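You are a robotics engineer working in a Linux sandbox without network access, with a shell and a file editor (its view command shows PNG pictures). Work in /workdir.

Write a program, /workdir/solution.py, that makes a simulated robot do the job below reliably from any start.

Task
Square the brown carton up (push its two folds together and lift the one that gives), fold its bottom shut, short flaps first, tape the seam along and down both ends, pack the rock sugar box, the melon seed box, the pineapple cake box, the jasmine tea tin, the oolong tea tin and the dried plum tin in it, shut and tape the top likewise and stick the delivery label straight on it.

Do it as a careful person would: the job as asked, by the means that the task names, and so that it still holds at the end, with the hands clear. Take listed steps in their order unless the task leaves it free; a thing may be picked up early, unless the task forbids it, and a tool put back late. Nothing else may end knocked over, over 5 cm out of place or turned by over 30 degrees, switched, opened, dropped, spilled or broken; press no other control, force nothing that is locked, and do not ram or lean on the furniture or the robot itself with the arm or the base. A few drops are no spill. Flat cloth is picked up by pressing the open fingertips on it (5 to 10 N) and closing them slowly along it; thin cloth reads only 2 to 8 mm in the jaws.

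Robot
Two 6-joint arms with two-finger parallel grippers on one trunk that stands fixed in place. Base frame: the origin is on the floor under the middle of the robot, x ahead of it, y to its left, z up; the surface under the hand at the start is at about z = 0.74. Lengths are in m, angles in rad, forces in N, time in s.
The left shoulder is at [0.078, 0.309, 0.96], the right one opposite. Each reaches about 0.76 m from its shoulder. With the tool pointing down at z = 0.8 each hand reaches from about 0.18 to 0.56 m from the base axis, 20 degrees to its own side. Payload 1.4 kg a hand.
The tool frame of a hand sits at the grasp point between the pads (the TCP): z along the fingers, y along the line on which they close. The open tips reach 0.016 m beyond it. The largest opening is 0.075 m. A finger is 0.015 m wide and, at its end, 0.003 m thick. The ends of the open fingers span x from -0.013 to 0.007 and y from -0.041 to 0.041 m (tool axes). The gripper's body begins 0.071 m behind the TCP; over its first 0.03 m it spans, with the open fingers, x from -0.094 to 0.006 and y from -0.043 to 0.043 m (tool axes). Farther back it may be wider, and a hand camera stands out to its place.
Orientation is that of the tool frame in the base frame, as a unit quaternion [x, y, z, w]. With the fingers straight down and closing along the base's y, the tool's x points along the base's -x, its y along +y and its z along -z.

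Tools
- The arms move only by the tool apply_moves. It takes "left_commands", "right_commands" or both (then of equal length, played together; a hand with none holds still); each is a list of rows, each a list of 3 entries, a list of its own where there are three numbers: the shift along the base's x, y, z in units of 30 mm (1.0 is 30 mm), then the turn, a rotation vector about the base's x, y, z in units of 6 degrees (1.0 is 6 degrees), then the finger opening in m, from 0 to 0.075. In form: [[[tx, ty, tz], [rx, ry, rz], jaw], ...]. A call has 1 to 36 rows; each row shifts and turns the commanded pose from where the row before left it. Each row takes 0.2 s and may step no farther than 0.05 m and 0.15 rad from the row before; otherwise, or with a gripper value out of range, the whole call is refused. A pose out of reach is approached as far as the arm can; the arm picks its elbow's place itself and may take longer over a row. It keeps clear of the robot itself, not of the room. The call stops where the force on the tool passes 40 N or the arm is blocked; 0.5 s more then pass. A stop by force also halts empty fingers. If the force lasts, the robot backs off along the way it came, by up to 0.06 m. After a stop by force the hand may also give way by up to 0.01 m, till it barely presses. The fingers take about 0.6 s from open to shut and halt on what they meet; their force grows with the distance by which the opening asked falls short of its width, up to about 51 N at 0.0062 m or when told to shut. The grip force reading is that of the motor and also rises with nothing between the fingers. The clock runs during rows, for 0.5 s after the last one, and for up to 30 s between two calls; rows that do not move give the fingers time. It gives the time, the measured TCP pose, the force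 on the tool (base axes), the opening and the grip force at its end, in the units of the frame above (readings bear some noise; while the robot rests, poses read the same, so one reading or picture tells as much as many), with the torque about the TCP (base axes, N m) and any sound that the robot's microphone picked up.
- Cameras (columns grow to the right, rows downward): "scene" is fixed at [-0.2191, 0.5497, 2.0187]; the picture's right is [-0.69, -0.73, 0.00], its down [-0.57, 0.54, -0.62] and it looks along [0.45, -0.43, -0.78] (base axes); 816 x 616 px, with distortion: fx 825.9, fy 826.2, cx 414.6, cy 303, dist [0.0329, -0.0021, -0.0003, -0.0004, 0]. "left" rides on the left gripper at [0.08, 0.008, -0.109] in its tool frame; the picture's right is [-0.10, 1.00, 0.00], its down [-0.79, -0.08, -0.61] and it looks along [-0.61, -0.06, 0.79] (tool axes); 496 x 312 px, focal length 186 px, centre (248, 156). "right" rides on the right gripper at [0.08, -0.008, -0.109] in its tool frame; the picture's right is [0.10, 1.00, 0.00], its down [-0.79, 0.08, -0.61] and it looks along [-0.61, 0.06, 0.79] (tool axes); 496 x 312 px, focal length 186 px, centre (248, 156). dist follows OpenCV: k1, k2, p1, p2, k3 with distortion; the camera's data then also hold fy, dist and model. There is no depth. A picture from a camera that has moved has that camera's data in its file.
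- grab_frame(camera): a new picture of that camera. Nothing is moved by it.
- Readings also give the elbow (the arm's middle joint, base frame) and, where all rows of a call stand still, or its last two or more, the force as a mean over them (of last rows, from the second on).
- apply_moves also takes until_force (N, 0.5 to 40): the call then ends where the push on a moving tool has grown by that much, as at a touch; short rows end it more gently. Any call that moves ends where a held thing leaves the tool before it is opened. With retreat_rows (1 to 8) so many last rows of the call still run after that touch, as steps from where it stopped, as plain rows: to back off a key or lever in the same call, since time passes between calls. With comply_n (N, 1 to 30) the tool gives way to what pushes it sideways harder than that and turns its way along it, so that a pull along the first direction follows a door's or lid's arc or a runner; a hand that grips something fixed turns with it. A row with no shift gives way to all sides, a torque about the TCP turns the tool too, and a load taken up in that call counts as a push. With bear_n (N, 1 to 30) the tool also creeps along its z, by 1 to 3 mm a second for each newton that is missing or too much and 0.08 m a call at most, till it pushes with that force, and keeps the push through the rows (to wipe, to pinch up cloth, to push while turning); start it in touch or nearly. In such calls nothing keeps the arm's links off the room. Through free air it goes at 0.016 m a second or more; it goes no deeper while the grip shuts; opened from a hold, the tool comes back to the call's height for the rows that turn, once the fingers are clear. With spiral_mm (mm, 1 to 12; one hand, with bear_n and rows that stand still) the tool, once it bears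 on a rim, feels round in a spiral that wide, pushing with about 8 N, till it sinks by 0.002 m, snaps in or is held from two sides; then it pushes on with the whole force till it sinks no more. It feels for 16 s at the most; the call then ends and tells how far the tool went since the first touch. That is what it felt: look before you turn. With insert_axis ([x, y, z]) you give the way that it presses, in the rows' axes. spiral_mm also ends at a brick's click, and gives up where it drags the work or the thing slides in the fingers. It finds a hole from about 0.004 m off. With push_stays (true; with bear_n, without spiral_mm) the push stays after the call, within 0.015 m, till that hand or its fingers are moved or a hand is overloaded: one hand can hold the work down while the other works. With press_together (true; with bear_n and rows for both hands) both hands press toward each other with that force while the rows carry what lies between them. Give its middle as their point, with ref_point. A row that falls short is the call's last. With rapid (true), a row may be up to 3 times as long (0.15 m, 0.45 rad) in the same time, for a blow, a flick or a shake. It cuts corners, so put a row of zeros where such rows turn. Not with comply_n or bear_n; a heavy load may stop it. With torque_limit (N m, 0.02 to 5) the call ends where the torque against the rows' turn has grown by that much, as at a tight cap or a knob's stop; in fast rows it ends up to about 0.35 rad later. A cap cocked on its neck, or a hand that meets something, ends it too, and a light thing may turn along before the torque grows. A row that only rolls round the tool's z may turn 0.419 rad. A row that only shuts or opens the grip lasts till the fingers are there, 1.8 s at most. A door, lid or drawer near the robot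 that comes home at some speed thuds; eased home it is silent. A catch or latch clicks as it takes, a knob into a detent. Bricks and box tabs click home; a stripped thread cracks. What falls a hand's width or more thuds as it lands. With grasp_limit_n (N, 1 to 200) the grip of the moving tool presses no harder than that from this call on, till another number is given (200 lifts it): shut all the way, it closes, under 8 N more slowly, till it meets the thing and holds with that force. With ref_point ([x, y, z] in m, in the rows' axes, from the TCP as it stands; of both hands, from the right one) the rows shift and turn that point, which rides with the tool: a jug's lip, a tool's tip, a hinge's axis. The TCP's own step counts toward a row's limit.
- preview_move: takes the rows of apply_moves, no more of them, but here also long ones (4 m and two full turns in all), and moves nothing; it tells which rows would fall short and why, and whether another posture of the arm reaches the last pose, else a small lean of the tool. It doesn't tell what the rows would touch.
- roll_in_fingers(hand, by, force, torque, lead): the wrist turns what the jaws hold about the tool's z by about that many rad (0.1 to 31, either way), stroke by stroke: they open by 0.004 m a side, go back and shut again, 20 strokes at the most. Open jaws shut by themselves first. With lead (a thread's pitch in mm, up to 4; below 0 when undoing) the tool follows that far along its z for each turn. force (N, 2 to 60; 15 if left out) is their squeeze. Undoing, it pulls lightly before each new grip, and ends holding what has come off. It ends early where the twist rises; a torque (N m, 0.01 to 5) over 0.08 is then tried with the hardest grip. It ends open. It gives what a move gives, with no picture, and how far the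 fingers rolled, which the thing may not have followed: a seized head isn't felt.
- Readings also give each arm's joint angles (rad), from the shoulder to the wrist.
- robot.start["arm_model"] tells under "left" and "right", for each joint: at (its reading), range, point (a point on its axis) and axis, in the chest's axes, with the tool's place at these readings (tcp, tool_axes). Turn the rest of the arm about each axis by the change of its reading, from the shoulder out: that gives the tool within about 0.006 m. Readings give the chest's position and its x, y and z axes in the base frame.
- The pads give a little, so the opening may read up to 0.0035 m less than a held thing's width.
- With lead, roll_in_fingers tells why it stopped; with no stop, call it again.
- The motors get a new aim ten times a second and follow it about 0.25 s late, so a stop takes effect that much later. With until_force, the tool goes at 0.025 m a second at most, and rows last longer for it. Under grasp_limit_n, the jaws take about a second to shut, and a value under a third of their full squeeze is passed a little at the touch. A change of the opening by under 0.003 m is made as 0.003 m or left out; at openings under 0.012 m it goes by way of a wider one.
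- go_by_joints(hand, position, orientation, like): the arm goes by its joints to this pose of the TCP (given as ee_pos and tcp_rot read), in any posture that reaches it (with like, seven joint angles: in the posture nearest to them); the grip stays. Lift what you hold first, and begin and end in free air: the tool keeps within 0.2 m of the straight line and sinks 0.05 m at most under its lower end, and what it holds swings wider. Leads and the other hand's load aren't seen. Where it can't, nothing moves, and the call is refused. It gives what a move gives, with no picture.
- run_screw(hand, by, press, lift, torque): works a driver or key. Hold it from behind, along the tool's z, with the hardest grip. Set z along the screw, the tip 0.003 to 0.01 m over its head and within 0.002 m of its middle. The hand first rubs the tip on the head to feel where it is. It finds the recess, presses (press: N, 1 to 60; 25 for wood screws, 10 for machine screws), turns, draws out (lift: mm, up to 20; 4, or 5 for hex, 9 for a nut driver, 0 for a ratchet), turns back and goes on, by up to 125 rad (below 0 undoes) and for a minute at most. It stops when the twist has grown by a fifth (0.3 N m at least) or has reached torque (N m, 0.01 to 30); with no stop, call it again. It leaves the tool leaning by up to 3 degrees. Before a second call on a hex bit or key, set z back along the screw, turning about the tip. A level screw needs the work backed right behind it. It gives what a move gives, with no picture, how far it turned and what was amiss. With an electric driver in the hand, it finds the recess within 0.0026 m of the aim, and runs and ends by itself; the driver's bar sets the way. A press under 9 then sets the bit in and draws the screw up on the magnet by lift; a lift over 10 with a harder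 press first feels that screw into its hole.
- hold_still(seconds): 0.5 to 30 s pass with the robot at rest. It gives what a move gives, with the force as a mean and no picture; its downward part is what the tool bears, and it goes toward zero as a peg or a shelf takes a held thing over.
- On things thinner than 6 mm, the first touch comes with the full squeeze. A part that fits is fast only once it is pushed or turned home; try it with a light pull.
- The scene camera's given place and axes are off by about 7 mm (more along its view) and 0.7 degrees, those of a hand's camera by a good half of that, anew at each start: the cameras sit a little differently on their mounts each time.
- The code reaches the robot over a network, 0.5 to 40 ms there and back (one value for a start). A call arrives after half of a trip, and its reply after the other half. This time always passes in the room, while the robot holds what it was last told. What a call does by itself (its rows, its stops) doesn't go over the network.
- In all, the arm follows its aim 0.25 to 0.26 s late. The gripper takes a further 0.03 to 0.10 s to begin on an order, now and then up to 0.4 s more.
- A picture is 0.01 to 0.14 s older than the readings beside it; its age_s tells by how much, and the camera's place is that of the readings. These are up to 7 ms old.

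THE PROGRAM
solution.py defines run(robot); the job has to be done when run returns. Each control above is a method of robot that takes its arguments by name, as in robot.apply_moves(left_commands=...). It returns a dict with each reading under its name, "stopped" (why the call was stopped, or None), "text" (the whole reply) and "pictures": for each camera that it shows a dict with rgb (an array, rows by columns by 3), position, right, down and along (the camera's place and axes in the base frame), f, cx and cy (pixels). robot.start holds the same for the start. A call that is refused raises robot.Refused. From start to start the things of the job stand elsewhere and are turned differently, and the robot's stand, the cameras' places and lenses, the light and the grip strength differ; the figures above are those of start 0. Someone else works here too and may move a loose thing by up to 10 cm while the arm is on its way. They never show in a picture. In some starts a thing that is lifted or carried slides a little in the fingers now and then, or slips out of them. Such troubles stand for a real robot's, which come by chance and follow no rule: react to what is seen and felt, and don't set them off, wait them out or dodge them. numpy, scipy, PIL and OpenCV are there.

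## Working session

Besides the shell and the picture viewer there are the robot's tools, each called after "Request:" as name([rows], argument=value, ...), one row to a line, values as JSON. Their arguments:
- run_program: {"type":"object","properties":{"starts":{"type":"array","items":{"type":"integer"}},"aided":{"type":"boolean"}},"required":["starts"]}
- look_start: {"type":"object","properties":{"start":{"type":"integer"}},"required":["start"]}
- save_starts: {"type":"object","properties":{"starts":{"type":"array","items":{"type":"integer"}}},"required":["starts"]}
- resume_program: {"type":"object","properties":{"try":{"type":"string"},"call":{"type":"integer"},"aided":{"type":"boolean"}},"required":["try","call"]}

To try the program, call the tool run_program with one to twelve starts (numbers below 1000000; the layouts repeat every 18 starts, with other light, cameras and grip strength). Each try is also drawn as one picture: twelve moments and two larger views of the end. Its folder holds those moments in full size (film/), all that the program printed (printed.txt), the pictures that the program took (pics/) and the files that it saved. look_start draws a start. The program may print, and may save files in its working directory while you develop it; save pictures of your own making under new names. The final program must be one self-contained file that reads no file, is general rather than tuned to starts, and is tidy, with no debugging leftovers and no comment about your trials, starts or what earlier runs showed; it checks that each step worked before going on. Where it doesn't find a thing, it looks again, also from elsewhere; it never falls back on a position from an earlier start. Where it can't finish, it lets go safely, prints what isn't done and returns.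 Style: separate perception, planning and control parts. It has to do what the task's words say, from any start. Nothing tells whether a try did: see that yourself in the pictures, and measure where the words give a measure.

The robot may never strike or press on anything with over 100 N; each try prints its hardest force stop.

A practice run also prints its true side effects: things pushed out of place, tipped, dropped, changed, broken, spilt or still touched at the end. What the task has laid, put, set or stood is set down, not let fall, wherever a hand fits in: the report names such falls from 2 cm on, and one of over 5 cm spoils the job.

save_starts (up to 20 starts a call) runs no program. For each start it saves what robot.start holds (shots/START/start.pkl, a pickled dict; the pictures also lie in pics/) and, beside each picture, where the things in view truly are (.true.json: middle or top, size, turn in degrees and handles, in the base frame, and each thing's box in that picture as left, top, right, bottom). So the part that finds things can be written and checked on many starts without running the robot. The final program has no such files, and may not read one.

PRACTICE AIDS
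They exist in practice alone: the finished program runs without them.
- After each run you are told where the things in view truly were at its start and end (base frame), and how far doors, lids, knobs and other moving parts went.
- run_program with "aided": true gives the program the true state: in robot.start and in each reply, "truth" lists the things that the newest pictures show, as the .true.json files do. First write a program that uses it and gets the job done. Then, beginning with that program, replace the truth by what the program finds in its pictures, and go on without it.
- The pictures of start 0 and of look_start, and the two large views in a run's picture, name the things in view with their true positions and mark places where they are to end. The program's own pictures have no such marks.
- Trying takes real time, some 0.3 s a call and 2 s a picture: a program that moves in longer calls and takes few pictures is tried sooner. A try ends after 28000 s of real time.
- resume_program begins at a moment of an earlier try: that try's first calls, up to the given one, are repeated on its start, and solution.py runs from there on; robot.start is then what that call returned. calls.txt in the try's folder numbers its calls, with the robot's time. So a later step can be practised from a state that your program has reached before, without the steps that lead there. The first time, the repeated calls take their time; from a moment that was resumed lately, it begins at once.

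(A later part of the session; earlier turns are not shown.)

Request:
resume_program(try="096_start42", call=132, aided=true)

```text
start 42: the program ran to its end; ended at 521 s after 100 calls; force stops 0; side effects: tea carton front bottom is still touched; tp gun is still touched; picture: runs/098_start42/film.png
truly, at the start (base frame, m): brown carton middle [0.45, -0.204, 0.742], turned -71.0 degrees; rock sugar box middle [0.365, 0.137, 0.758], turned -10.0 degrees; brown carton inside top [0.408, -0.219, 0.818], turned -71.0 degrees; melon seed box middle [0.485, 0.147, 0.759], turned 136.0 degrees; pineapple cake box middle [0.649, 0.107, 0.755], turned -103.0 degrees; jasmine tea tin middle [0.415, 0.01, 0.76], turned 158.0 degrees; oolong tea tin middle [0.76, 0.069, 0.76], turned -36.0 degrees; dried plum tin middle [0.538, -0.003, 0.757], turned 33.0 degrees; delivery label middle [0.656, -0.058, 0.815], turned -97.0 degrees; brown carton left bottom flap middle [0.358, -0.198, 0.748], turned to 0.0 degrees (shut 90.0, open 0.0); brown carton front bottom flap middle [0.366, -0.233, 0.742], turned to 0.0 degrees (shut 90.0, open 0.0); brown carton left wall middle [0.439, -0.171, 0.748], turned to 2.0 degrees (shut 90.0, open 0.0); brown carton back bottom flap middle [0.414, -0.375, 0.751], turned to 0.0 degrees (shut 90.0, open 0.0); brown carton back wall middle [0.498, -0.346, 0.751], turned to 178.0 degrees (shut 90.0, open 0.0); brown carton left top flap middle [0.519, -0.144, 0.748], turned to 0.0 degrees (shut 90.0, open 0.0); brown carton front top flap middle [0.534, -0.176, 0.742], turned to 0.0 degrees (shut 90.0, open 0.0)
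truly, at the end (base frame, m): brown carton middle [0.4, -0.201, 0.866], turned -44.0 degrees; rock sugar box middle [0.365, 0.137, 0.758], turned -10.0 degrees; melon seed box middle [0.485, 0.147, 0.759], turned 136.0 degrees; pineapple cake box middle [0.649, 0.107, 0.755], turned -103.0 degrees; jasmine tea tin middle [0.415, 0.01, 0.76], turned 158.0 degrees; oolong tea tin middle [0.76, 0.069, 0.76], turned -36.0 degrees; dried plum tin middle [0.538, -0.003, 0.757], turned 33.0 degrees; delivery label middle [0.656, -0.058, 0.815], turned -97.0 degrees; brown carton left bottom flap middle [0.401, -0.095, 0.913], turned to 90.0 degrees (shut 90.0, open 0.0); brown carton front bottom flap middle [0.42, -0.18, 0.942], turned to 49.1 degrees (shut 90.0, open 0.0); red tape gun middle [0.603, -0.305, 0.999], turned 116.0 degrees; brown carton left wall middle [0.373, -0.068, 0.866], turned to 89.3 degrees (shut 90.0, open 0.0); brown carton back bottom flap middle [0.49, -0.109, 0.946], turned to 40.8 degrees (shut 90.0, open 0.0); brown carton right bottom flap middle [0.507, -0.197, 0.915], turned to 86.7 degrees (shut 90.0, open 0.0); brown carton back wall middle [0.508, -0.091, 0.866], turned to 90.7 degrees (shut 90.0, open 0.0); brown carton left top flap middle [0.373, -0.068, 0.781], turned to 0.0 degrees (shut 90.0, open 0.0)
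truly, parts that move: brown carton left bottom flap turns from 90 (shut) to 0 (open) degrees: 0 at the start, 0 to 150.5 on the way, 90 at the end; brown carton front bottom flap turns from 90 (shut) to 0 (open) degrees: 0 at the start, -1.4 to 74.2 on the way, 49.1 at the end; brown carton left wall turns from 90 (shut) to 0 (open) degrees: 2 at the start, 2 to 135 on the way, 89.3 at the end; brown carton back bottom flap turns from 90 (shut) to 0 (open) degrees: 0 at the start, -2.4 to 73.9 on the way, 40.8 at the end; brown carton back wall turns from 90 (shut) to 0 (open) degrees: 178 at the start, 45 to 178 on the way, 90.7 at the end; brown carton left top flap turns from 90 (shut) to 0 (open) degrees: 0 at the start, 0 to 0 on the way, 0 at the end; brown carton front top flap turns from 90 (shut) to 0 (open) degrees: 0 at the start, -2.1 to 1.4 on the way, 0.2 at the end; brown carton back top flap turns from 90 (shut) to 0 (open) degrees: 0 at the start, 0 to 3.4 on the way, 1.2 at the end
prep  call 187 cpu 5 [ 388 -222  866] y-41 t90 sh90 B 90 86 41 40 T 0 -0 0 1
lifted ('gun e', [5, 1, 1], 1) 0.0217 58.3
waited ('gun e', [5, 2, 0], 1) 0.0217
shaken 0.1 ('gun e', [5, 1, 1], 1) 0.0217
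shaken 0.22 ('gun e', [5, 1, 1], 1) 0.0217
shaken 0.22 ('gun e', [2, 1, 1], 1) 0.0217
creep  call 220 cpu 1 [ 388 -222  866] y-41 t90 sh90 B 90 86 41 40 T 0 -0 0 1
0 R[-144 0 -49]80 e[ 0 -2 1]0 F[2 0 0] 
    [ 388 -222  866] y-41 t90 sh90 B 90 86 41 40 T 0 -0 0 1 ('gun e', [1, -2, -6], 94)
1 L[50 0 48] e[ 0 -3 8] F[-2 -1 0] 
    [ 389 -222  866] y-41 t90 sh90 B 90 86 41 42 T 0 -0 0 1 ('gun e', [2, -1, -5], 94)
2 L[50 0 36] e[ 5 -3 -5] F[ 1 1 -1] 
    [ 390 -219  866] y-41 t90 sh90 B 90 86 43 41 T 0 -0 0 1 ('gun e', [2, -1, -5], 94)
3 L[50 0 21] e[ 9 -7 -15] F[ 1 1 -4] 
    [ 399 -201  866] y-44 t90 sh89 B 90 87 50 41 T 0 -0 0 1 ('gun e', [2, -1, -5], 94)
4 L[50 0 6] e[ 10 -11 -7] F[ -1 1 -12] 
    [ 400 -201  866] y-44 t90 sh89 B 90 87 49 41 T 0 -0 0 1 ('gun e', [2, -2, -5], 94)
exp  call 232 cpu 1 [ 400 -201  866] y-44 t90 sh89 B 90 87 49 41 T 0 -0 0 1
DONE recovered at []
```

Request:
resume_program(try="096_start45", call=130, aided=true)

```text
start 45: the program ran to its end; ended at 355 s after 6 calls; force stops 0; side effects: none; picture: runs/099_start45/film.png
truly, at the start (base frame, m): brown carton middle [0.438, -0.205, 0.742], turned -92.0 degrees; rock sugar box middle [0.369, 0.158, 0.758], turned 89.0 degrees; brown carton inside top [0.394, -0.203, 0.818], turned -92.0 degrees; melon seed box middle [0.369, -0.014, 0.759], turned 85.0 degrees; pineapple cake box middle [0.613, 0.055, 0.755], turned 53.0 degrees; jasmine tea tin middle [0.488, 0.055, 0.76], turned -156.0 degrees; oolong tea tin middle [0.712, -0.004, 0.76], turned -34.0 degrees; dried plum tin middle [0.511, -0.03, 0.757], turned -9.0 degrees; delivery label middle [0.653, -0.222, 0.815], turned -92.0 degrees; brown carton front bottom flap middle [0.349, -0.201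, 0.742], turned to 0.0 degrees (shut 90.0, open 0.0); brown carton left bottom flap middle [0.355, -0.166, 0.748], turned to 0.0 degrees (shut 90.0, open 0.0); brown carton back bottom flap middle [0.343, -0.351, 0.751], turned to 0.0 degrees (shut 90.0, open 0.0); brown carton left wall middle [0.44, -0.169, 0.748], turned to 2.0 degrees (shut 90.0, open 0.0); brown carton back wall middle [0.432, -0.354, 0.751], turned to 178.0 degrees (shut 90.0, open 0.0); brown carton right bottom flap middle [0.346, -0.386, 0.744], turned to -0.0 degrees (shut 90.0, open 0.0); brown carton right wall middle [0.431, -0.39, 0.744], turned to 2.0 degrees (shut 90.0, open 0.0)
truly, at the end (base frame, m): brown carton middle [0.373, -0.212, 0.866], turned -55.0 degrees; rock sugar box middle [0.369, 0.158, 0.758], turned 89.0 degrees; melon seed box middle [0.369, -0.014, 0.759], turned 85.0 degrees; pineapple cake box middle [0.613, 0.055, 0.755], turned 53.0 degrees; jasmine tea tin middle [0.488, 0.055, 0.76], turned -156.0 degrees; oolong tea tin middle [0.712, -0.004, 0.76], turned -34.0 degrees; dried plum tin middle [0.511, -0.03, 0.757], turned -9.0 degrees; delivery label middle [0.653, -0.222, 0.815], turned -92.0 degrees; brown carton front bottom flap middle [0.374, -0.211, 0.955], turned to 1.5 degrees (shut 90.0, open 0.0); brown carton left bottom flap middle [0.394, -0.111, 0.911], turned to 93.0 degrees (shut 90.0, open 0.0); brown carton left wall middle [0.374, -0.079, 0.866], turned to 87.4 degrees (shut 90.0, open 0.0); brown carton back bottom flap middle [0.503, -0.128, 0.955], turned to -1.4 degrees (shut 90.0, open 0.0); brown carton right bottom flap middle [0.482, -0.23, 0.919], turned to 81.9 degrees (shut 90.0, open 0.0); brown carton back wall middle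 [0.503, -0.129, 0.866], turned to 92.6 degrees (shut 90.0, open 0.0); brown carton front top flap middle [0.373, -0.212, 0.778], turned to -0.3 degrees (shut 90.0, open 0.0); brown carton right wall middle [0.502, -0.262, 0.866], turned to 87.4 degrees (shut 90.0, open 0.0)
truly, parts that move: brown carton front bottom flap turns from 90 (shut) to 0 (open) degrees: 0 at the start, 0 to 4.1 on the way, 1.5 at the end; brown carton left bottom flap turns from 90 (shut) to 0 (open) degrees: 0 at the start, 0 to 154.9 on the way, 93 at the end; brown carton back bottom flap turns from 90 (shut) to 0 (open) degrees: 0 at the start, -1.5 to 0 on the way, -1.4 at the end; brown carton left wall turns from 90 (shut) to 0 (open) degrees: 2 at the start, 2 to 135 on the way, 87.4 at the end; brown carton back wall turns from 90 (shut) to 0 (open) degrees: 178 at the start, 45 to 178 on the way, 92.6 at the end; brown carton right bottom flap turns from 90 (shut) to 0 (open) degrees: -0 at the start, -0 to 137.6 on the way, 81.9 at the end; brown carton right wall turns from 90 (shut) to 0 (open) degrees: 2 at the start, 2 to 135 on the way, 87.4 at the end; brown carton left top flap turns from 90 (shut) to 0 (open) degrees: 0 at the start, -0.2 to 1.4 on the way, 1.3 at the end
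   at leg 5 of 6 [ 373 -212  866] y-55 t90 sh87 B 93 82 2 -1 T 1 0 -0 1 [ -2.   3. -44.] 0.0396
TROUBLE in prep left hand out of reach, approached as far as the arm can: row 3 (row 3: the arm would meet the other arm | perform:2426 < manoeuvre:2447 < make_room:2602 < fold_long_flaps:2642 call 136 recovered at []
```

View /workdir/runs/098_start42/sheet.png

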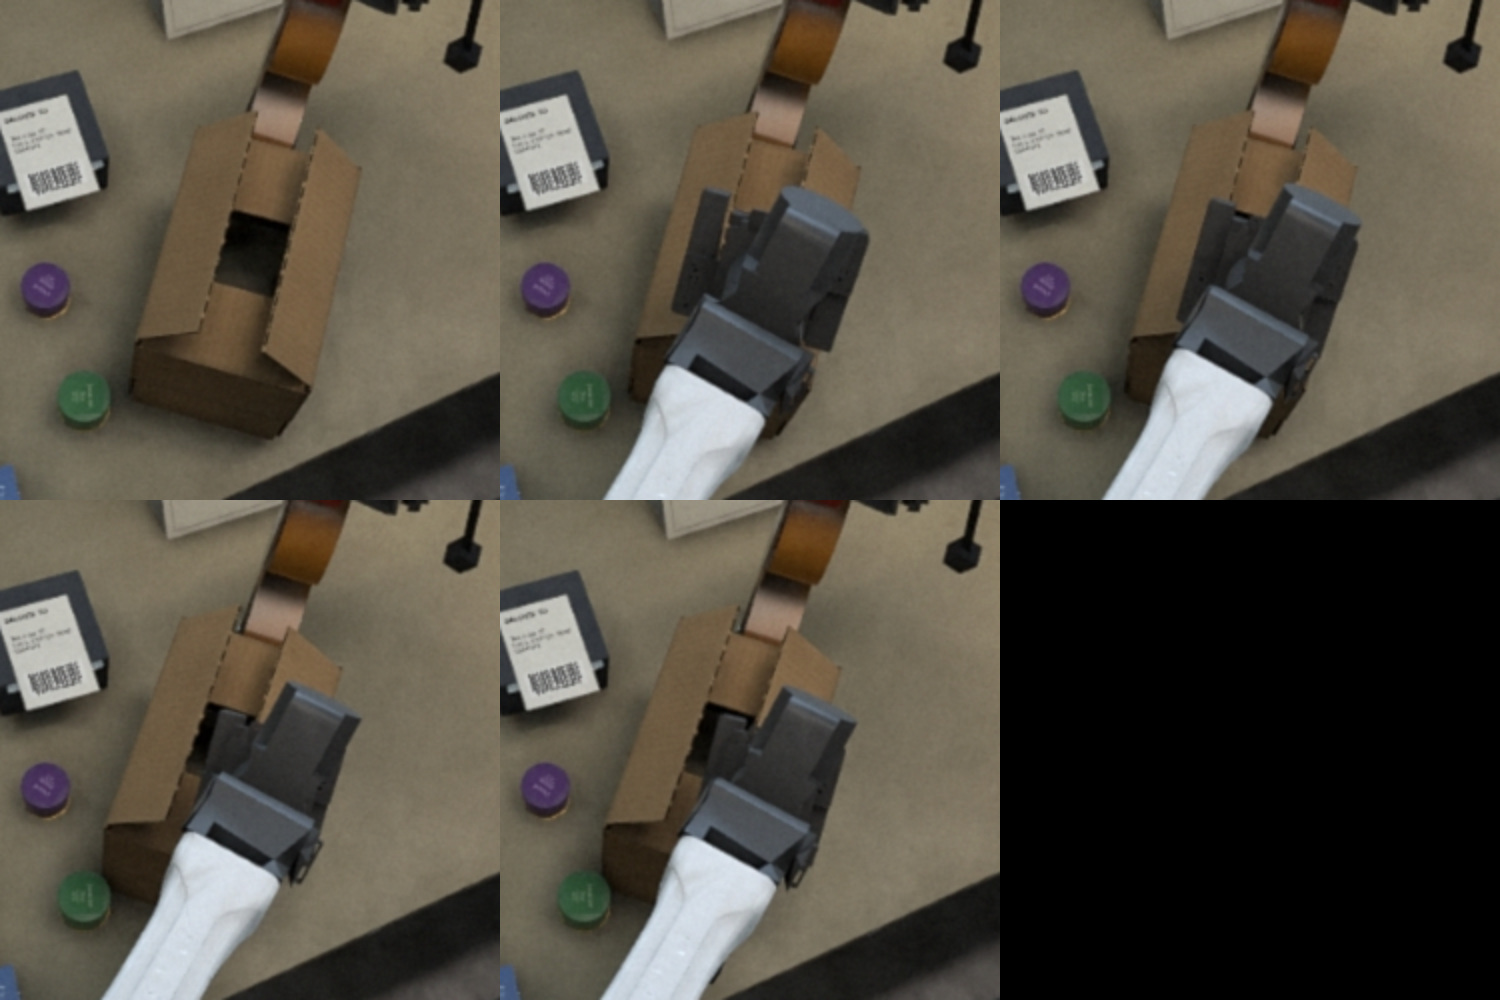

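```bash
cd /workdir; cat src/f0_plan.py; sed -n 1,140p src/c_things.py
```

```text
# ======================================================================================
# Planning: manoeuvres and where to do them
# ======================================================================================

class NoRoom(Trouble):
    """No place of the carton suits some work."""


@dataclass
class Leg:
    """A part of a manoeuvre: waypoints by hand, for one hand or for both in step."""
    chains: dict
    speed: float = 0.08     # 0 for any free way to the waypoint
    rows: int = 1           # at least so many to each waypoint
    exact: bool = False     # what friction leaves of the error is taken out at its end
    level: bool = False     # the same for hands that slide a thing over the table
    hold: float = 0.0       # seconds to stay at its end
    width: tuple = None     # the opening has to end between these
    slack: float = 0.04     # the hands have to end this near to their waypoints
    sound: str = None       # what has to be heard during it
    after: object = None    # how the thing that is worked on stands at its end
    swept: tuple = ()       # blocks that have to be clear of the other things
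    comfort: float = 1.0    # it is rated no higher than this


def reach(hand, waypoint):
    return Leg({hand: [waypoint]}, 0)


def move(hand, *waypoints, **details):
    return Leg({hand: list(waypoints)}, **details)


def both(*pairs, **details):
    return Leg({hand: [pair[hand] for pair in pairs] for hand in SIDE}, **details)


def pinch_card(hand, waypoint):
    return move(hand, replace(waypoint, jaw=0), rows=4, width=(0.0005, 0.007))


def release(hand, waypoint, **details):
    return move(hand, waypoint, rows=3, **details)


class Planner:
    """Rates manoeuvres with a thing, given the arms, their postures and loads, and the other things."""

    def __init__(self, arms, postures, loads, blocks, table):
        self.arms, self.loads, self.blocks, self.table = arms, loads, blocks, table
        self.resting = {hand: arms[hand].balls(postures[hand], OPEN, loads[hand]) for hand in SIDE}
        self.rim = np.vstack([block.rim() for block in blocks + ROBOT_BODY])
        self.rim = self.rim[(self.rim[:, 2] > TABLE - 0.01) & (self.rim[:, 0] < 0.85)]

    def room_for(self, *blocks):
        return min(block.distance(self.rim).min() for block in blocks)

    def footing(self, carton):
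        """How safely the carton stands there: on the table and clear of the other things."""
        hull = carton.hull()
        stands_on = carton.place + (hull.corners() - hull.middle) * (0.5 if carton.lying else 1.0)
        return min(self.room_for(hull), self.table.room_at(stands_on).min()) / 0.025

    def rate(self, legs, thing, floor=0.0):
        """How comfortable a manoeuvre is, in joint room and clearance; the rating stops once it is under floor."""
        worst = min([leg.comfort for leg in legs] + [self.room_for(*leg.swept) / 0.02 for leg in legs if leg.swept])
        for leg in legs:
            for hand, chain in leg.chains.items():
                for waypoint in chain:
                    if worst < floor:
                        return worst
                    worst = min(worst, self.arms[hand].aims(waypoint, self.loads[hand])[1] / 0.3)
        balls, commanded, work = dict(self.resting), dict(self.resting), blocks_of([thing])
        for leg in legs:
            later = work if leg.after is None else blocks_of([leg.after])
            spaces = {hand: Space(self.arms[hand], self.blocks + work * (leg.speed == 0), None, self.loads[hand],
                                  work if later is work else ()) for hand in leg.chains}
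            for waypoints in zip(*leg.chains.values()):
                for (hand, space), w in zip(spaces.items(), waypoints):
                    if worst < floor:
                        return worst
                    q = space.arm.joints(w.p, w.R)[0]
                    space.others, balls[hand] = balls[OTHER[hand]], space.arm.balls(q, w.jaw, space.load)
                    worst = min(worst, space.clearance(q, w.jaw, leg.speed == 0) / 0.02)
                    commanded[hand] = balls[hand]
                    if norm(w.force) > 4:
                        commanded[hand] = space.arm.balls(space.arm.aims(w, space.load)[0], w.jaw)
                        worst = min(worst, allowed(commanded[hand], commanded[OTHER[hand]]) / 0.012)
            work = later
        return worst

    def choose(self, options, thing, floor=0.0, enough=0.6):
        """The first way that is comfortable enough or else the best, and its rating; None if none is above floor."""
        best = None
        for legs in options:
            rating = self.rate(legs, thing, floor)
            if rating > floor:
                best, floor = legs, rating
                if rating >= enough:
                    break
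        return best, floor

    def station(self, carton, place, yaw, leeway, work, enough=0.5):
        """Where the carton should stand for some work: where it is, or else as near to a place and yaw as is comfortable.

        work(carton) gives each manoeuvre that is to be done there as its options and the carton at its start.
        """
        stations = [replace(carton, place=vec(x, y, TABLE), yaw=yaw + spin) for x in np.arange(0.24, 0.58, 0.015)
                    for y in np.arange(-0.36, 0.06, 0.015) for spin in np.arange(-leeway, leeway + 1, leeway / 4)]
        stations.sort(key=lambda c: norm(c.place - place) + 0.003 * abs(c.yaw - yaw))
        best, floor = None, 0.0
        for station in [carton] + stations:
            rating = self.footing(station)
            for options, start in work(station) if rating > floor + 0.05 else ():
                legs, found = self.choose(options, start, floor + 0.05, min(rating, enough))
                rating = min(rating, found if legs else -1)
                if legs is None:
                    break
            if rating > floor + 0.05:
                best, floor = station, rating + 0.1 * (station is carton)
                if floor >= enough:
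                    break
        if best is None:
            raise NoRoom('there is no room to work on the carton')
        return best

    def route(self, carton, goal):
        """The places to slide the carton to, one after the other, so as to bring it to a goal."""
        def rating(a, b, floor):
            return self.choose(shifting(a, moved_to(a, b)), a, floor, 0.25)[1]

        best, floor = [goal], rating(carton, goal, 0.0)
        stops = [replace(carton, place=(carton.place + goal.place) / 2 + vec(x, y, 0), yaw=carton.yaw + t * (goal.yaw - carton.yaw))
                 for x in np.arange(-0.09, 0.04, 0.03) for y in np.arange(-0.09, 0.07, 0.03) for t in (0.5, 0.2, 0.8)]
        for stop in sorted(stops, key=lambda c: norm(c.place - carton.place) + norm(c.place - goal.place)):
            if floor < 0.2 and self.footing(stop) > floor + 0.05:
                found = rating(carton, stop, floor)
                found = min(found, rating(stop, goal, floor)) if found > floor else floor
                if found > floor:
                    best, floor = [stop, goal], found
        return best


# ======================================================================================
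# Models: the things
# ======================================================================================

class Prism:
    """A convex prism about the origin, from its outline (anticlockwise) and its height along z."""

    def __init__(self, outline, height):
        n = len(outline)
        self.corners = np.array([[*p, z] for z in (-height / 2, height / 2) for p in outline])
        along = np.roll(outline, -1, axis=0) - np.asarray(outline)
        self.normals = np.array([unit(vec(d[1], -d[0], 0)) for d in along] + [-Z, Z])
        self.offsets = (self.corners @ self.normals.T).max(axis=0)
        # each edge: its two corners and its two faces
        self.edges = np.array([edge for i in range(n) for edge in (
            (i, (i + 1) % n, i, n), (n + i, n + (i + 1) % n, i, n + 1), (i, n + i, i, (i - 1) % n))])


@functools.cache
def cuboid(x, y, z):
    return Prism([(-x / 2, -y / 2), (x / 2, -y / 2), (x / 2, y / 2), (-x / 2, y / 2)], z)


@functools.cache
def cylinder(diameter, height):
    return Prism([0.503 * diameter * heading(a)[:2] for a in range(0, 360, 15)], height)


@dataclass
class Solid:
    """A prism in its place. One without a colour is not looked for, it only hides others."""
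    shape: Prism
    middle: np.ndarray
    axes: np.ndarray
    colour: str = None

    def block(self):
        return Block(self.middle, self.shape.corners.max(axis=0), self.axes, len(self.shape.corners) > 8)

    def moved(self, R, p):
        return replace(self, middle=p + R @ self.middle, axes=R @ self.axes)

    def reach_of_rays(self, origin, directions):
        """How far each ray goes before it enters; infinite where it misses."""
        normals = self.shape.normals @ self.axes.T
        rate = directions @ normals.T
        crossing = (self.shape.offsets - normals @ (origin - self.middle)) / np.where(rate == 0, 1e-12, rate)
        enter = np.where(rate < 0, crossing, -np.inf).max(axis=1)
        leave = np.where(rate >= 0, crossing, np.inf).min(axis=1)
        return np.where((enter < leave) & (enter > 0), enter, np.inf)


def solids_of(things):
    return [solid for thing in things for solid in thing.solids()]


def blocks_of(things):
    return [solid.block() for solid in solids_of(things)]


@dataclass
class Good:
    """One of the goods: place is under its middle, and its first size lies along yaw."""
    name: str
    colour: str
    size: tuple
    is_round: bool
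    place: np.ndarray = None
    yaw: float = 0.0

    def middle(self):
        return self.place + self.size[2] / 2 * Z

    def top_spots(self, share=0.7):
        """Points spread over the middle of its top."""
        spots = np.array(list(itertools.product(*[np.linspace(-share / 2, share / 2, 5)] * 2, [1]))) * self.size
        return self.place + spots @ turn(Z, self.yaw).T

    def solids(self):
        shape = cylinder(*self.size[1:]) if self.is_round else cuboid(*self.size)
        return [Solid(shape, self.middle(), turn(Z, self.yaw), self.colour)]


GOODS = [Good('rock sugar box', 'blue', (0.048, 0.066, 0.036), False),
         Good('melon seed box', 'yellow', (0.05, 0.068, 0.038), False),
         Good('pineapple cake box', 'orange', (0.05, 0.062, 0.03), False),
         Good('jasmine tea tin', 'green', (0.052, 0.052, 0.04), True),
         Good('oolong tea tin', 'red', (0.052, 0.052, 0.04), True),
         Good('dried plum tin', 'purple', (0.05, 0.05, 0.034), True)]

HALF_LENGTH, HALF_WIDTH = 0.1115, 0.0763    # from the middle of the carton to the middles of its walls
BOARD, FLAP = 0.0035, 0.075
LONG_HINGE, SHORT_HINGE = 0.051, 0.047      # from the middle of the walls' height
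NEAR, FAR = 'near', 'far'
SHORT_FLAPS, LONG_FLAPS = (LEFT, RIGHT), (NEAR, FAR)
UNFOLDED, SHUT = (dict.fromkeys(SHORT_FLAPS + LONG_FLAPS, angle) for angle in (0.0, 90.0))


@dataclass
class Carton:
    """The carton, with its length along yaw (to the robot's right) and place under its middle.

    The flaps are those of the end that is worked on: it is up, or toward the robot where the carton
    lies. The other end is taped shut or has its flaps straight. Shear is 90 where it is square.
    """
    place: np.ndarray
    yaw: float
    lying: bool = False
    taped: bool = False
    shear: float = 90.0
    flaps: dict = field(default_factory=UNFOLDED.copy)

    @property
    def along(self):
        return heading(self.yaw)

    @property
    def across(self):
        return heading(self.yaw + 90)

    def point(self, along=0.0, across=0.0, up=0.0):
        return self.place + along * self.along + across * self.across + up * Z

    def axes(self):
        """Its length, its width and the way to the end that is worked on."""
        return np.column_stack([self.along, Z, -self.across] if self.lying else [self.along, self.across, Z])

    def middle(self):
        if self.lying:
            return self.point(up=HALF_WIDTH * sin(self.shear) + BOARD / 2)
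        return self.point(up=LONG_HINGE + (BOARD / 2 if self.taped else FLAP))

    def is_shut(self):
        return bool(min(self.flaps.values()) > 72)

    def balance(self):
        """The centre of mass of the empty carton."""
        return self.middle() + 0.014 * (self.taped - self.is_shut()) * self.axes()[:, 2]

    def top(self):
```

```bash
cd /workdir; cat src/f2_flaps.py; cat dev/h.py | cut -c1-220; cat runs/096_start37/log.txt | cut -c1-240
```

```text
# ======================================================================================
# Planning: the flaps
# ======================================================================================

# A flap's angle, with the push on a short flap or the torque on a long one that takes it there.
SHORT_PUSH = [(0, 1), (10, 3), (20, 4), (30, 5), (45, 5), (60, 5), (75, 5), (92, 5), (110, 5), (125, 5), (135, 6)]
LONG_TWIST = [(0, 0), (10, 0.3), (20, 0.45), (35, 0.4), (50, 0.3), (65, 0.28), (75, 0.25)]


def on_flap(carton, side, waypoint, angle=None):
    """A waypoint that is given for an upright flap, turned with that flap."""
    hinge, way, _ = carton.hinge(side)
    return waypoint.turned(turn(way, -(carton.flaps[side] if angle is None else angle)), hinge)


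def bracing(carton, hand):
    """Ways to steady the carton by its near flap: the legs that take hold and those that let go."""
    for pitch, flip in itertools.product((50, 70, 35, 95), (0, 180)):
        along = SIDE[hand] * carton.along
        grasp = on_flap(carton, NEAR, Waypoint(carton.hinge(NEAR)[0] + 0.05 * Z - 0.06 * along,
                                               aim(azimuth(along), pitch, flip), 0.05))
        above = grasp.turned(turn(carton.along, 12), grasp.p).shifted(0.052 * Z - 0.02 * along)
        yield ([reach(hand, above), move(hand, grasp), pinch_card(hand, grasp),
                move(hand, replace(grasp, jaw=0, force=-3 * Z), rows=3)],
               [move(hand, replace(grasp, jaw=0), rows=2), release(hand, grasp), move(hand, above)])


def folding_short(carton, side, farthest):
    """Ways to push a short flap in with the hand on its side, near the wall that the other hand steadies."""
    square = replace(carton, shear=90)
    result = riding_wall(square, carton).with_flaps(**{side: 0.6 * farthest})
    for (take_hold, let_go), slant in itertools.product(bracing(carton, OTHER[side]), (20, 30, None)):
        def pushing(angle, push, lean=None, radius=0.06):
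            stance = riding_wall(replace(carton, shear=np.interp(angle, [0, 30], [carton.shear, 90])), carton)
            hinge, way, into = stance.hinge(side)
            out, onward = cos(angle) * Z + sin(angle) * into, cos(angle) * into - sin(angle) * Z
            aside = np.interp(angle, [30, 75], [0.04, 0]) if slant is None else np.interp(angle, [45, 75], [0.05, 0.026])
            tip = hinge + SIDE[side] * aside * way + radius * out - 0.005 * onward
            lean = np.interp(angle, [30, 60, 110], [30, 18, 4]) if lean is None else lean
            if slant is None:
                return fingertip(tip - 0.006 * onward, aim(azimuth(SIDE[side] * carton.along), 68 - 0.8 * lean), push * onward)
            return fingertip(tip, inward(side, carton.yaw, lean, slant - np.interp(angle, [40, 90], [0, 15])), push * onward)

        yield [*take_hold, reach(side, pushing(-30, 0, 30, 0.095)),
               move(side, pushing(-20, 0), after=result.with_flaps(**{side: farthest})),
               move(side, *(pushing(*stage) for stage in SHORT_PUSH if stage[0] <= farthest), rows=4, hold=7),
               move(side, *(pushing(angle, 0) for angle in (100, 70, 40) if angle < farthest),
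                    pushing(25, 0, 30, 0.1), rows=2, after=result),
               *let_go]


def riding_wall(carton, before):
    """The carton shifted so that its near wall is where it was before."""
    return replace(carton, place=carton.place + before.wall(NEAR)[0] - carton.wall(NEAR)[0])


def keeping_down(carton):
    """Ways for the right fingertip to keep the right flap down: the legs that press it, and the one that leaves it."""
    hinge, _, into = carton.hinge(RIGHT)
    first = min(carton.flaps[RIGHT], 75)
    for flip, pitch in ((0, 85), (180, 60), (0, 70), (180, 80)):
        def down(angle, push, up=0.0):
            return pressing(hinge - 0.036 * carton.across + 0.052 * (cos(angle) * Z + sin(angle) * into) + (0.002 + up) * Z,
                            aim(carton.yaw + flip, pitch), push)

        yield ([reach(RIGHT, down(first, 0, 0.075)),
                move(RIGHT, down(first, 0, 0.012), down((first + 95) / 2, 1.8), down(95, 3), rows=4,
                     after=carton.with_flaps(right=88))],
               [move(RIGHT, down(85, 0), down(first, 0, 0.075), rows=3)])


def folding_long(carton, side):
    """Ways to pinch a long flap at its left end and fold it; the hand lies so flat that it passes the other one.

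    The right flap is kept down while the first long flap goes over it.
    """
    hinge, way, _ = carton.hinge(side)
    aids = keeping_down(carton) if side == FAR else [([], [])]
    for (press, leave), pitch in itertools.product(aids, (6, 12, 0)):
        grasp = Waypoint(hinge - 0.095 * carton.along + 0.046 * Z, aim(carton.yaw, pitch), 0.04)

        def folded(angle, torque=0.0, push=3.0 if carton.taped else 5.0, jaw=0.0):
            return replace(on_flap(carton, side, grasp, angle), jaw=jaw, force=-push * Z, point=hinge, torque=-torque * way)

        def state(angle):
            return carton.with_flaps(**{side: angle, RIGHT: 88})

        taken, loose = on_flap(carton, side, grasp), folded(45, 0, 0, 0.025)
        stages = [stage for stage in LONG_TWIST if stage[0] >= min(carton.flaps[side] - 5, 75)]
        yield [reach(LEFT, taken.shifted(0.03 * Z - 0.06 * carton.along)),
               move(LEFT, taken.shifted(0.004 * Z - 0.045 * carton.along), exact=True), move(LEFT, taken, slack=0.012),
               pinch_card(LEFT, taken), *press,
               *(move(LEFT, folded(*stage), rows=4, hold=4 * (stage is stages[-1]), width=(0.0005, 0.008), slack=0.02,
                      after=state(stage[0])) for stage in stages),
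               move(LEFT, replace(loose, jaw=0), rows=6, after=state(45)), release(LEFT, loose),
               move(LEFT, loose.shifted(0.005 * Z - 0.05 * carton.along), loose.shifted(0.05 * Z - 0.06 * carton.along),
                    after=state(42)), *leave]
"""experiment harness on top of full.py"""
import sys,pickle,time
sys.path.insert(0,'/workdir/dev')
from full import *
import full
np.set_printoptions(precision=3,suppress=True,linewidth=170)
class Rec:
    def __init__(s,robot,n=0,truth=None):
        s._r=robot; s.n=n; s.start=robot.start; s.Refused=robot.Refused; s.T=truth or {}; s._note(robot.start)
    def _note(s,r):
        for t in r.get('truth',[]): s.T[t['name']]=t
    def __getattr__(s,k):
        f=getattr(s._r,k)
        def g(**a):
            s.n+=1; r=f(**a); s._note(r); return r
        return g
def state(a,names='FBF BBF LBF RBF LW'):
    t=a.robot.T; s=''
    for k,v in t.items():
        if k.startswith('brown carton ') and 'now' in v:
            n=''.join(w[0] for w in k.split()[2:]).upper()
            if n in names.split(): s+=f" {n}={v['now']:.0f}"
    c=t['brown carton']; return f"{c['centre']} yaw {c['yaw']} tilt {c['tilt']}{s}"
def save(a,name,**v):
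    d=dict(n=a.robot.n,T=a.robot.T,command=a.command,load=a.load,arm=a.arm,v=v)
    pickle.dump(d,open(name+'.pkl','wb')); print('CHECKPOINT',name,'call',a.robot.n)
def load(robot,path):
    d=pickle.load(open('/workdir/runs/'+path+'.pkl','rb')); a=Arms(Rec(robot,d['n'],d['T'])); a.command=d['command']; a.load=d['load']; a.arm=d.get('arm',a.arm)
    return a,type('V',(),d['v'])
def space(a,hand,blocks=()): return Space(a.arm[hand],blocks,a.balls(OTHER[hand]),a.load[hand])
def travel(a,hand,w,blocks=()):
    q1,room=a.arm[hand].joints(w.p,w.R)
    if room<0: raise Trouble(f'unreachable {q1}')
    a.by_joints(hand,plan_travel(space(a,hand,blocks),a.joints(hand),q1,w.jaw),w.jaw)
def park(a,hand,blocks=(),jaw=OPEN): travel(a,hand,Waypoint(*a.arm[hand].pose(PARKED),jaw),blocks)
def grab(a,c): return a.picture(c)
def things(a):
    return [standing_block(t['centre'],t['size'],t['yaw']) for k,t in a.robot.T.items() if k.endswith((' box',' tin'))]
def wsave(w,name,**v):
    a=w.arms; d={k:x for k,x in w.__dict__.items() if k not in('arms','eyes','v')}
    pickle.dump(dict(n=a.robot.n,T=a.robot.T,command=a.command,load=a.load,cal=w.eyes.calibration,gains=w.eyes.gains,d=d,v=v),open(name+'.pkl','wb')); print('CHECKPOINT',name,'call',a.robot.n)
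def wload(robot,path,cls=None):
    d=pickle.load(open('/workdir/runs/'+path+'.pkl','rb')); cls=cls or getattr(full,'Job',Workplace); w=cls.__new__(cls)
    w.arms=Arms(Rec(robot,d['n'],d['T'])); w.eyes=Eyes(w.arms); w.eyes.adopt(d['cal']); w.eyes.gains=d['gains']; w.arms.command=d['command']; w.arms.load=d['load']; w.__dict__.update(d['d']); w.fixtures=w.table.blocks();
    return w
def fake(things,cal=None,table=None,fixtures=None,q=None):
    """offline workplace with arms at given joints"""
    class R: pass
    r=R(); r.start={}; q=q or {h:PARKED for h in SIDE}
    for h in SIDE:
        p,M=ideal_pose(h,q[h]); r.start.update({h+'_ee_pos':p,h+'_tcp_rot':Rotation.from_matrix(M).as_quat(),h+'_joint angles':np.insert(q[h],2,0),h+'_width':OPEN})
    w=Job.__new__(Job); w.arms=Arms(r); w.eyes=Eyes(w.arms); w.eyes.adopt(cal or Calibration()); w.things=dict(things); w.table=table; w.fixtures=fixtures if fixtures is not None else table.blocks(); w.parked=q; w.packed
    return w
def oload(path):
    d=pickle.load(open('/workdir/runs/'+path+'.pkl','rb')); w=fake(d['d']['things'],d['cal'],d['d']['table'],q=d['d']['parked']); w.__dict__.update(d['d']); w.T=d['T']; w.fixtures=w.table.blocks(); return w
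def why(space,w,fingers=True):
    q,room=space.arm.joints(w.p,w.R); b=space.arm.balls(q,w.jaw,space.load)[0 if fingers else TIP_BALLS:-4]
    g=box_distance((b[None,:,:3]-space.middles[:,None])@space.axes,space.halves[:,None],space.rounds)-b[:,3]; i,j=np.unravel_index(g.argmin(),g.shape)
    return f'room {room:.2f} q {np.degrees(q).round()} clr {space.clearance(q,w.jaw,fingers):.3f} block {space.middles[i]} {g.min():.3f} ball {j-len(b)} table {(b[:,2]-b[:,3]).min()-TABLE:.3f}'
import traceback
def watch(w):
    """keep every view with the things as then believed"""
    w.eyes.seen=[]; shoot=w.eyes.shoot
    def sh(c):
        s=shoot(c); v=w.eyes.calibration.view(s)
        w.eyes.seen.append((w.arms.robot.n,c,replace(v,rgb=v.rgb.astype(np.float16)),dict(w.things),dict(w.arms.robot.T))); del w.eyes.seen[:-24]; return s
    w.eyes.shoot=sh
def dump(w): pickle.dump(w.eyes.seen,open('views.pkl','wb'))
def views(run):
    return [(n,c,replace(v,rgb=v.rgb.astype(np.float32)),th,T) for n,c,v,th,T in pickle.load(open(f'/workdir/runs/{run}/views.pkl','rb'))]
def session(robot,path,body):
    w=wload(robot,path); watch(w)
    try: body(w,w.arms)
    except Trouble as e: print('TROUBLE',e,'|',' < '.join(f'{f.name}:{f.lineno}' for f in traceback.extract_tb(e.__traceback__)[:0:-1]),'call',w.arms.robot.n)
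    finally: dump(w)
def diag(P,legs,carton,lim=0.5):
    balls,cm,work=dict(P.resting),dict(P.resting),blocks_of([carton])
    for i,leg in enumerate(legs):
        later=work if leg.after is None else blocks_of([leg.after]); bad={}
        if leg.swept and P.room_for(*leg.swept)/0.02<lim: print(' leg',i,'swept',round(P.room_for(*leg.swept),3))
        for k,ws in enumerate(zip(*leg.chains.values())):
            for h,w in zip(leg.chains,ws):
                s=Space(P.arms[h],P.blocks+work*(leg.speed==0),balls[OTHER[h]],P.loads[h],work if later is work else ())
                q=s.arm.joints(w.p,w.R)[0]; qa,room=s.arm.aims(w,s.load); b=balls[h]=s.arm.balls(q,w.jaw,s.load); c=s.clearance(q,w.jaw,leg.speed==0)
                if room/0.3<min(lim,bad.get(h+'q',(9,))[0]): bad[h+'q']=(room/0.3,f'#{k} q {np.degrees(q).round()} aim {np.degrees(qa).round()}')
                if norm(w.force)>4:
                    cm[h]=s.arm.balls(qa,w.jaw); al=allowed(cm[h],cm[OTHER[h]])/0.012
                    if al<min(lim,bad.get(h+'a',(9,))[0]): bad[h+'a']=(al,f'#{k} allowed; apart {apart(cm[h][:-4],cm[OTHER[h]]):.3f}')
                else: cm[h]=b
                if c/0.02<min(lim,bad.get(h+'c',(9,))[0]):
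                    b=b[:-4]; g=box_distance((b[None,:,:3]-s.middles[:,None])@s.axes,s.halves[:,None],s.rounds)-b[:,3]; m=np.unravel_index(np.abs(g-c).argmin(),g.shape)
                    o=np.linalg.norm(b[:,None,:3]-s.others[:,:3],axis=-1)-b[:,3:]-s.others[:,3]
                    bad[h+'c']=(c/0.02,f'#{k} '+(f'block {m[0]} {s.middles[m[0]].round(2)} ball {m[1]}/{len(b)}' if abs(g[m]-c)<1e-9 else f'other arm {np.unravel_index(o.argmin(),o.shape)}'.replace('np.int64','') if abs(
        for k,(v,t) in bad.items(): print(f' leg {i} {k} {v:.2f} {t}')
        work=later
0 survey call 33 cpu 19 cart(-4,-2,1) gun(-5,-2,0) feed(-5,-0,0) rock(-4,-1,-1) melo(-4,-1,-0) pine(-5,-1,-0) jasm(-4,0,0) oolo(-4,-1,0) drie(-4,-1,0)
   4 [ 406 -125  742] y-111 t0 sh2 B 0 -0 0 0 T 0 -0 0 0 l e[-3  4 -6] F[ 3 -1 -8] r e[ 0 -2 -1] F[-1  0  0]
   saw [ 402 -126  740] y-111 sh0  | true [ 407 -126  742] y-112 t0 sh2 B 0 -0 0 0 T 0 -0 0 0
   at leg 2 of 11 [ 407 -126  742] y-112 t0 sh2 B 0 -0 0 0 T 0 -0 0 0 [ 2. -1.  3.] [2. 1. 8.] 0.0 0.0
Trying again: right hand out of reach, approached as far as the arm can: row 5 (row 5: the arm would meet the robot's body.
   recover at call 51 [ 407 -126  742] y-112 t0 sh2 B 0 -0 0 0 T 0 -0 0 0
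   saw [ 402 -125  740] y-111 sh0  | true [ 407 -126  742] y-112 t0 sh2 B 0 -0 0 0 T 0 -0 0 0
   at leg 2 of 11 [ 407 -126  742] y-112 t0 sh2 B 0 -0 0 0 T 0 -0 0 0 [-2.  1.  0.] [-1.  0.  8.] 0.0 0.0
Trying again: right hand out of reach, approached as far as the arm can: row 5 (row 5: the arm would meet the robot's body.
   recover at call 65 [ 407 -126  742] y-112 t0 sh2 B 0 -0 0 0 T 0 -0 0 0
   saw [ 402 -125  740] y-111 sh0  | true [ 407 -126  742] y-112 t0 sh2 B 0 -0 0 0 T 0 -0 0 0
   at leg 2 of 11 [ 407 -126  742] y-112 t0 sh2 B 0 -0 0 0 T 0 -0 0 0 [-0. -3.  1.] [-1. -1.  7.] 0.0 0.0
TROUBLE in 1 right hand out of reach, approached as far as the arm can: row 5 (row 5: the arm would meet the robot's body | perform:2426 < manoeuvre:2447 < square_up:2608 call 79
```

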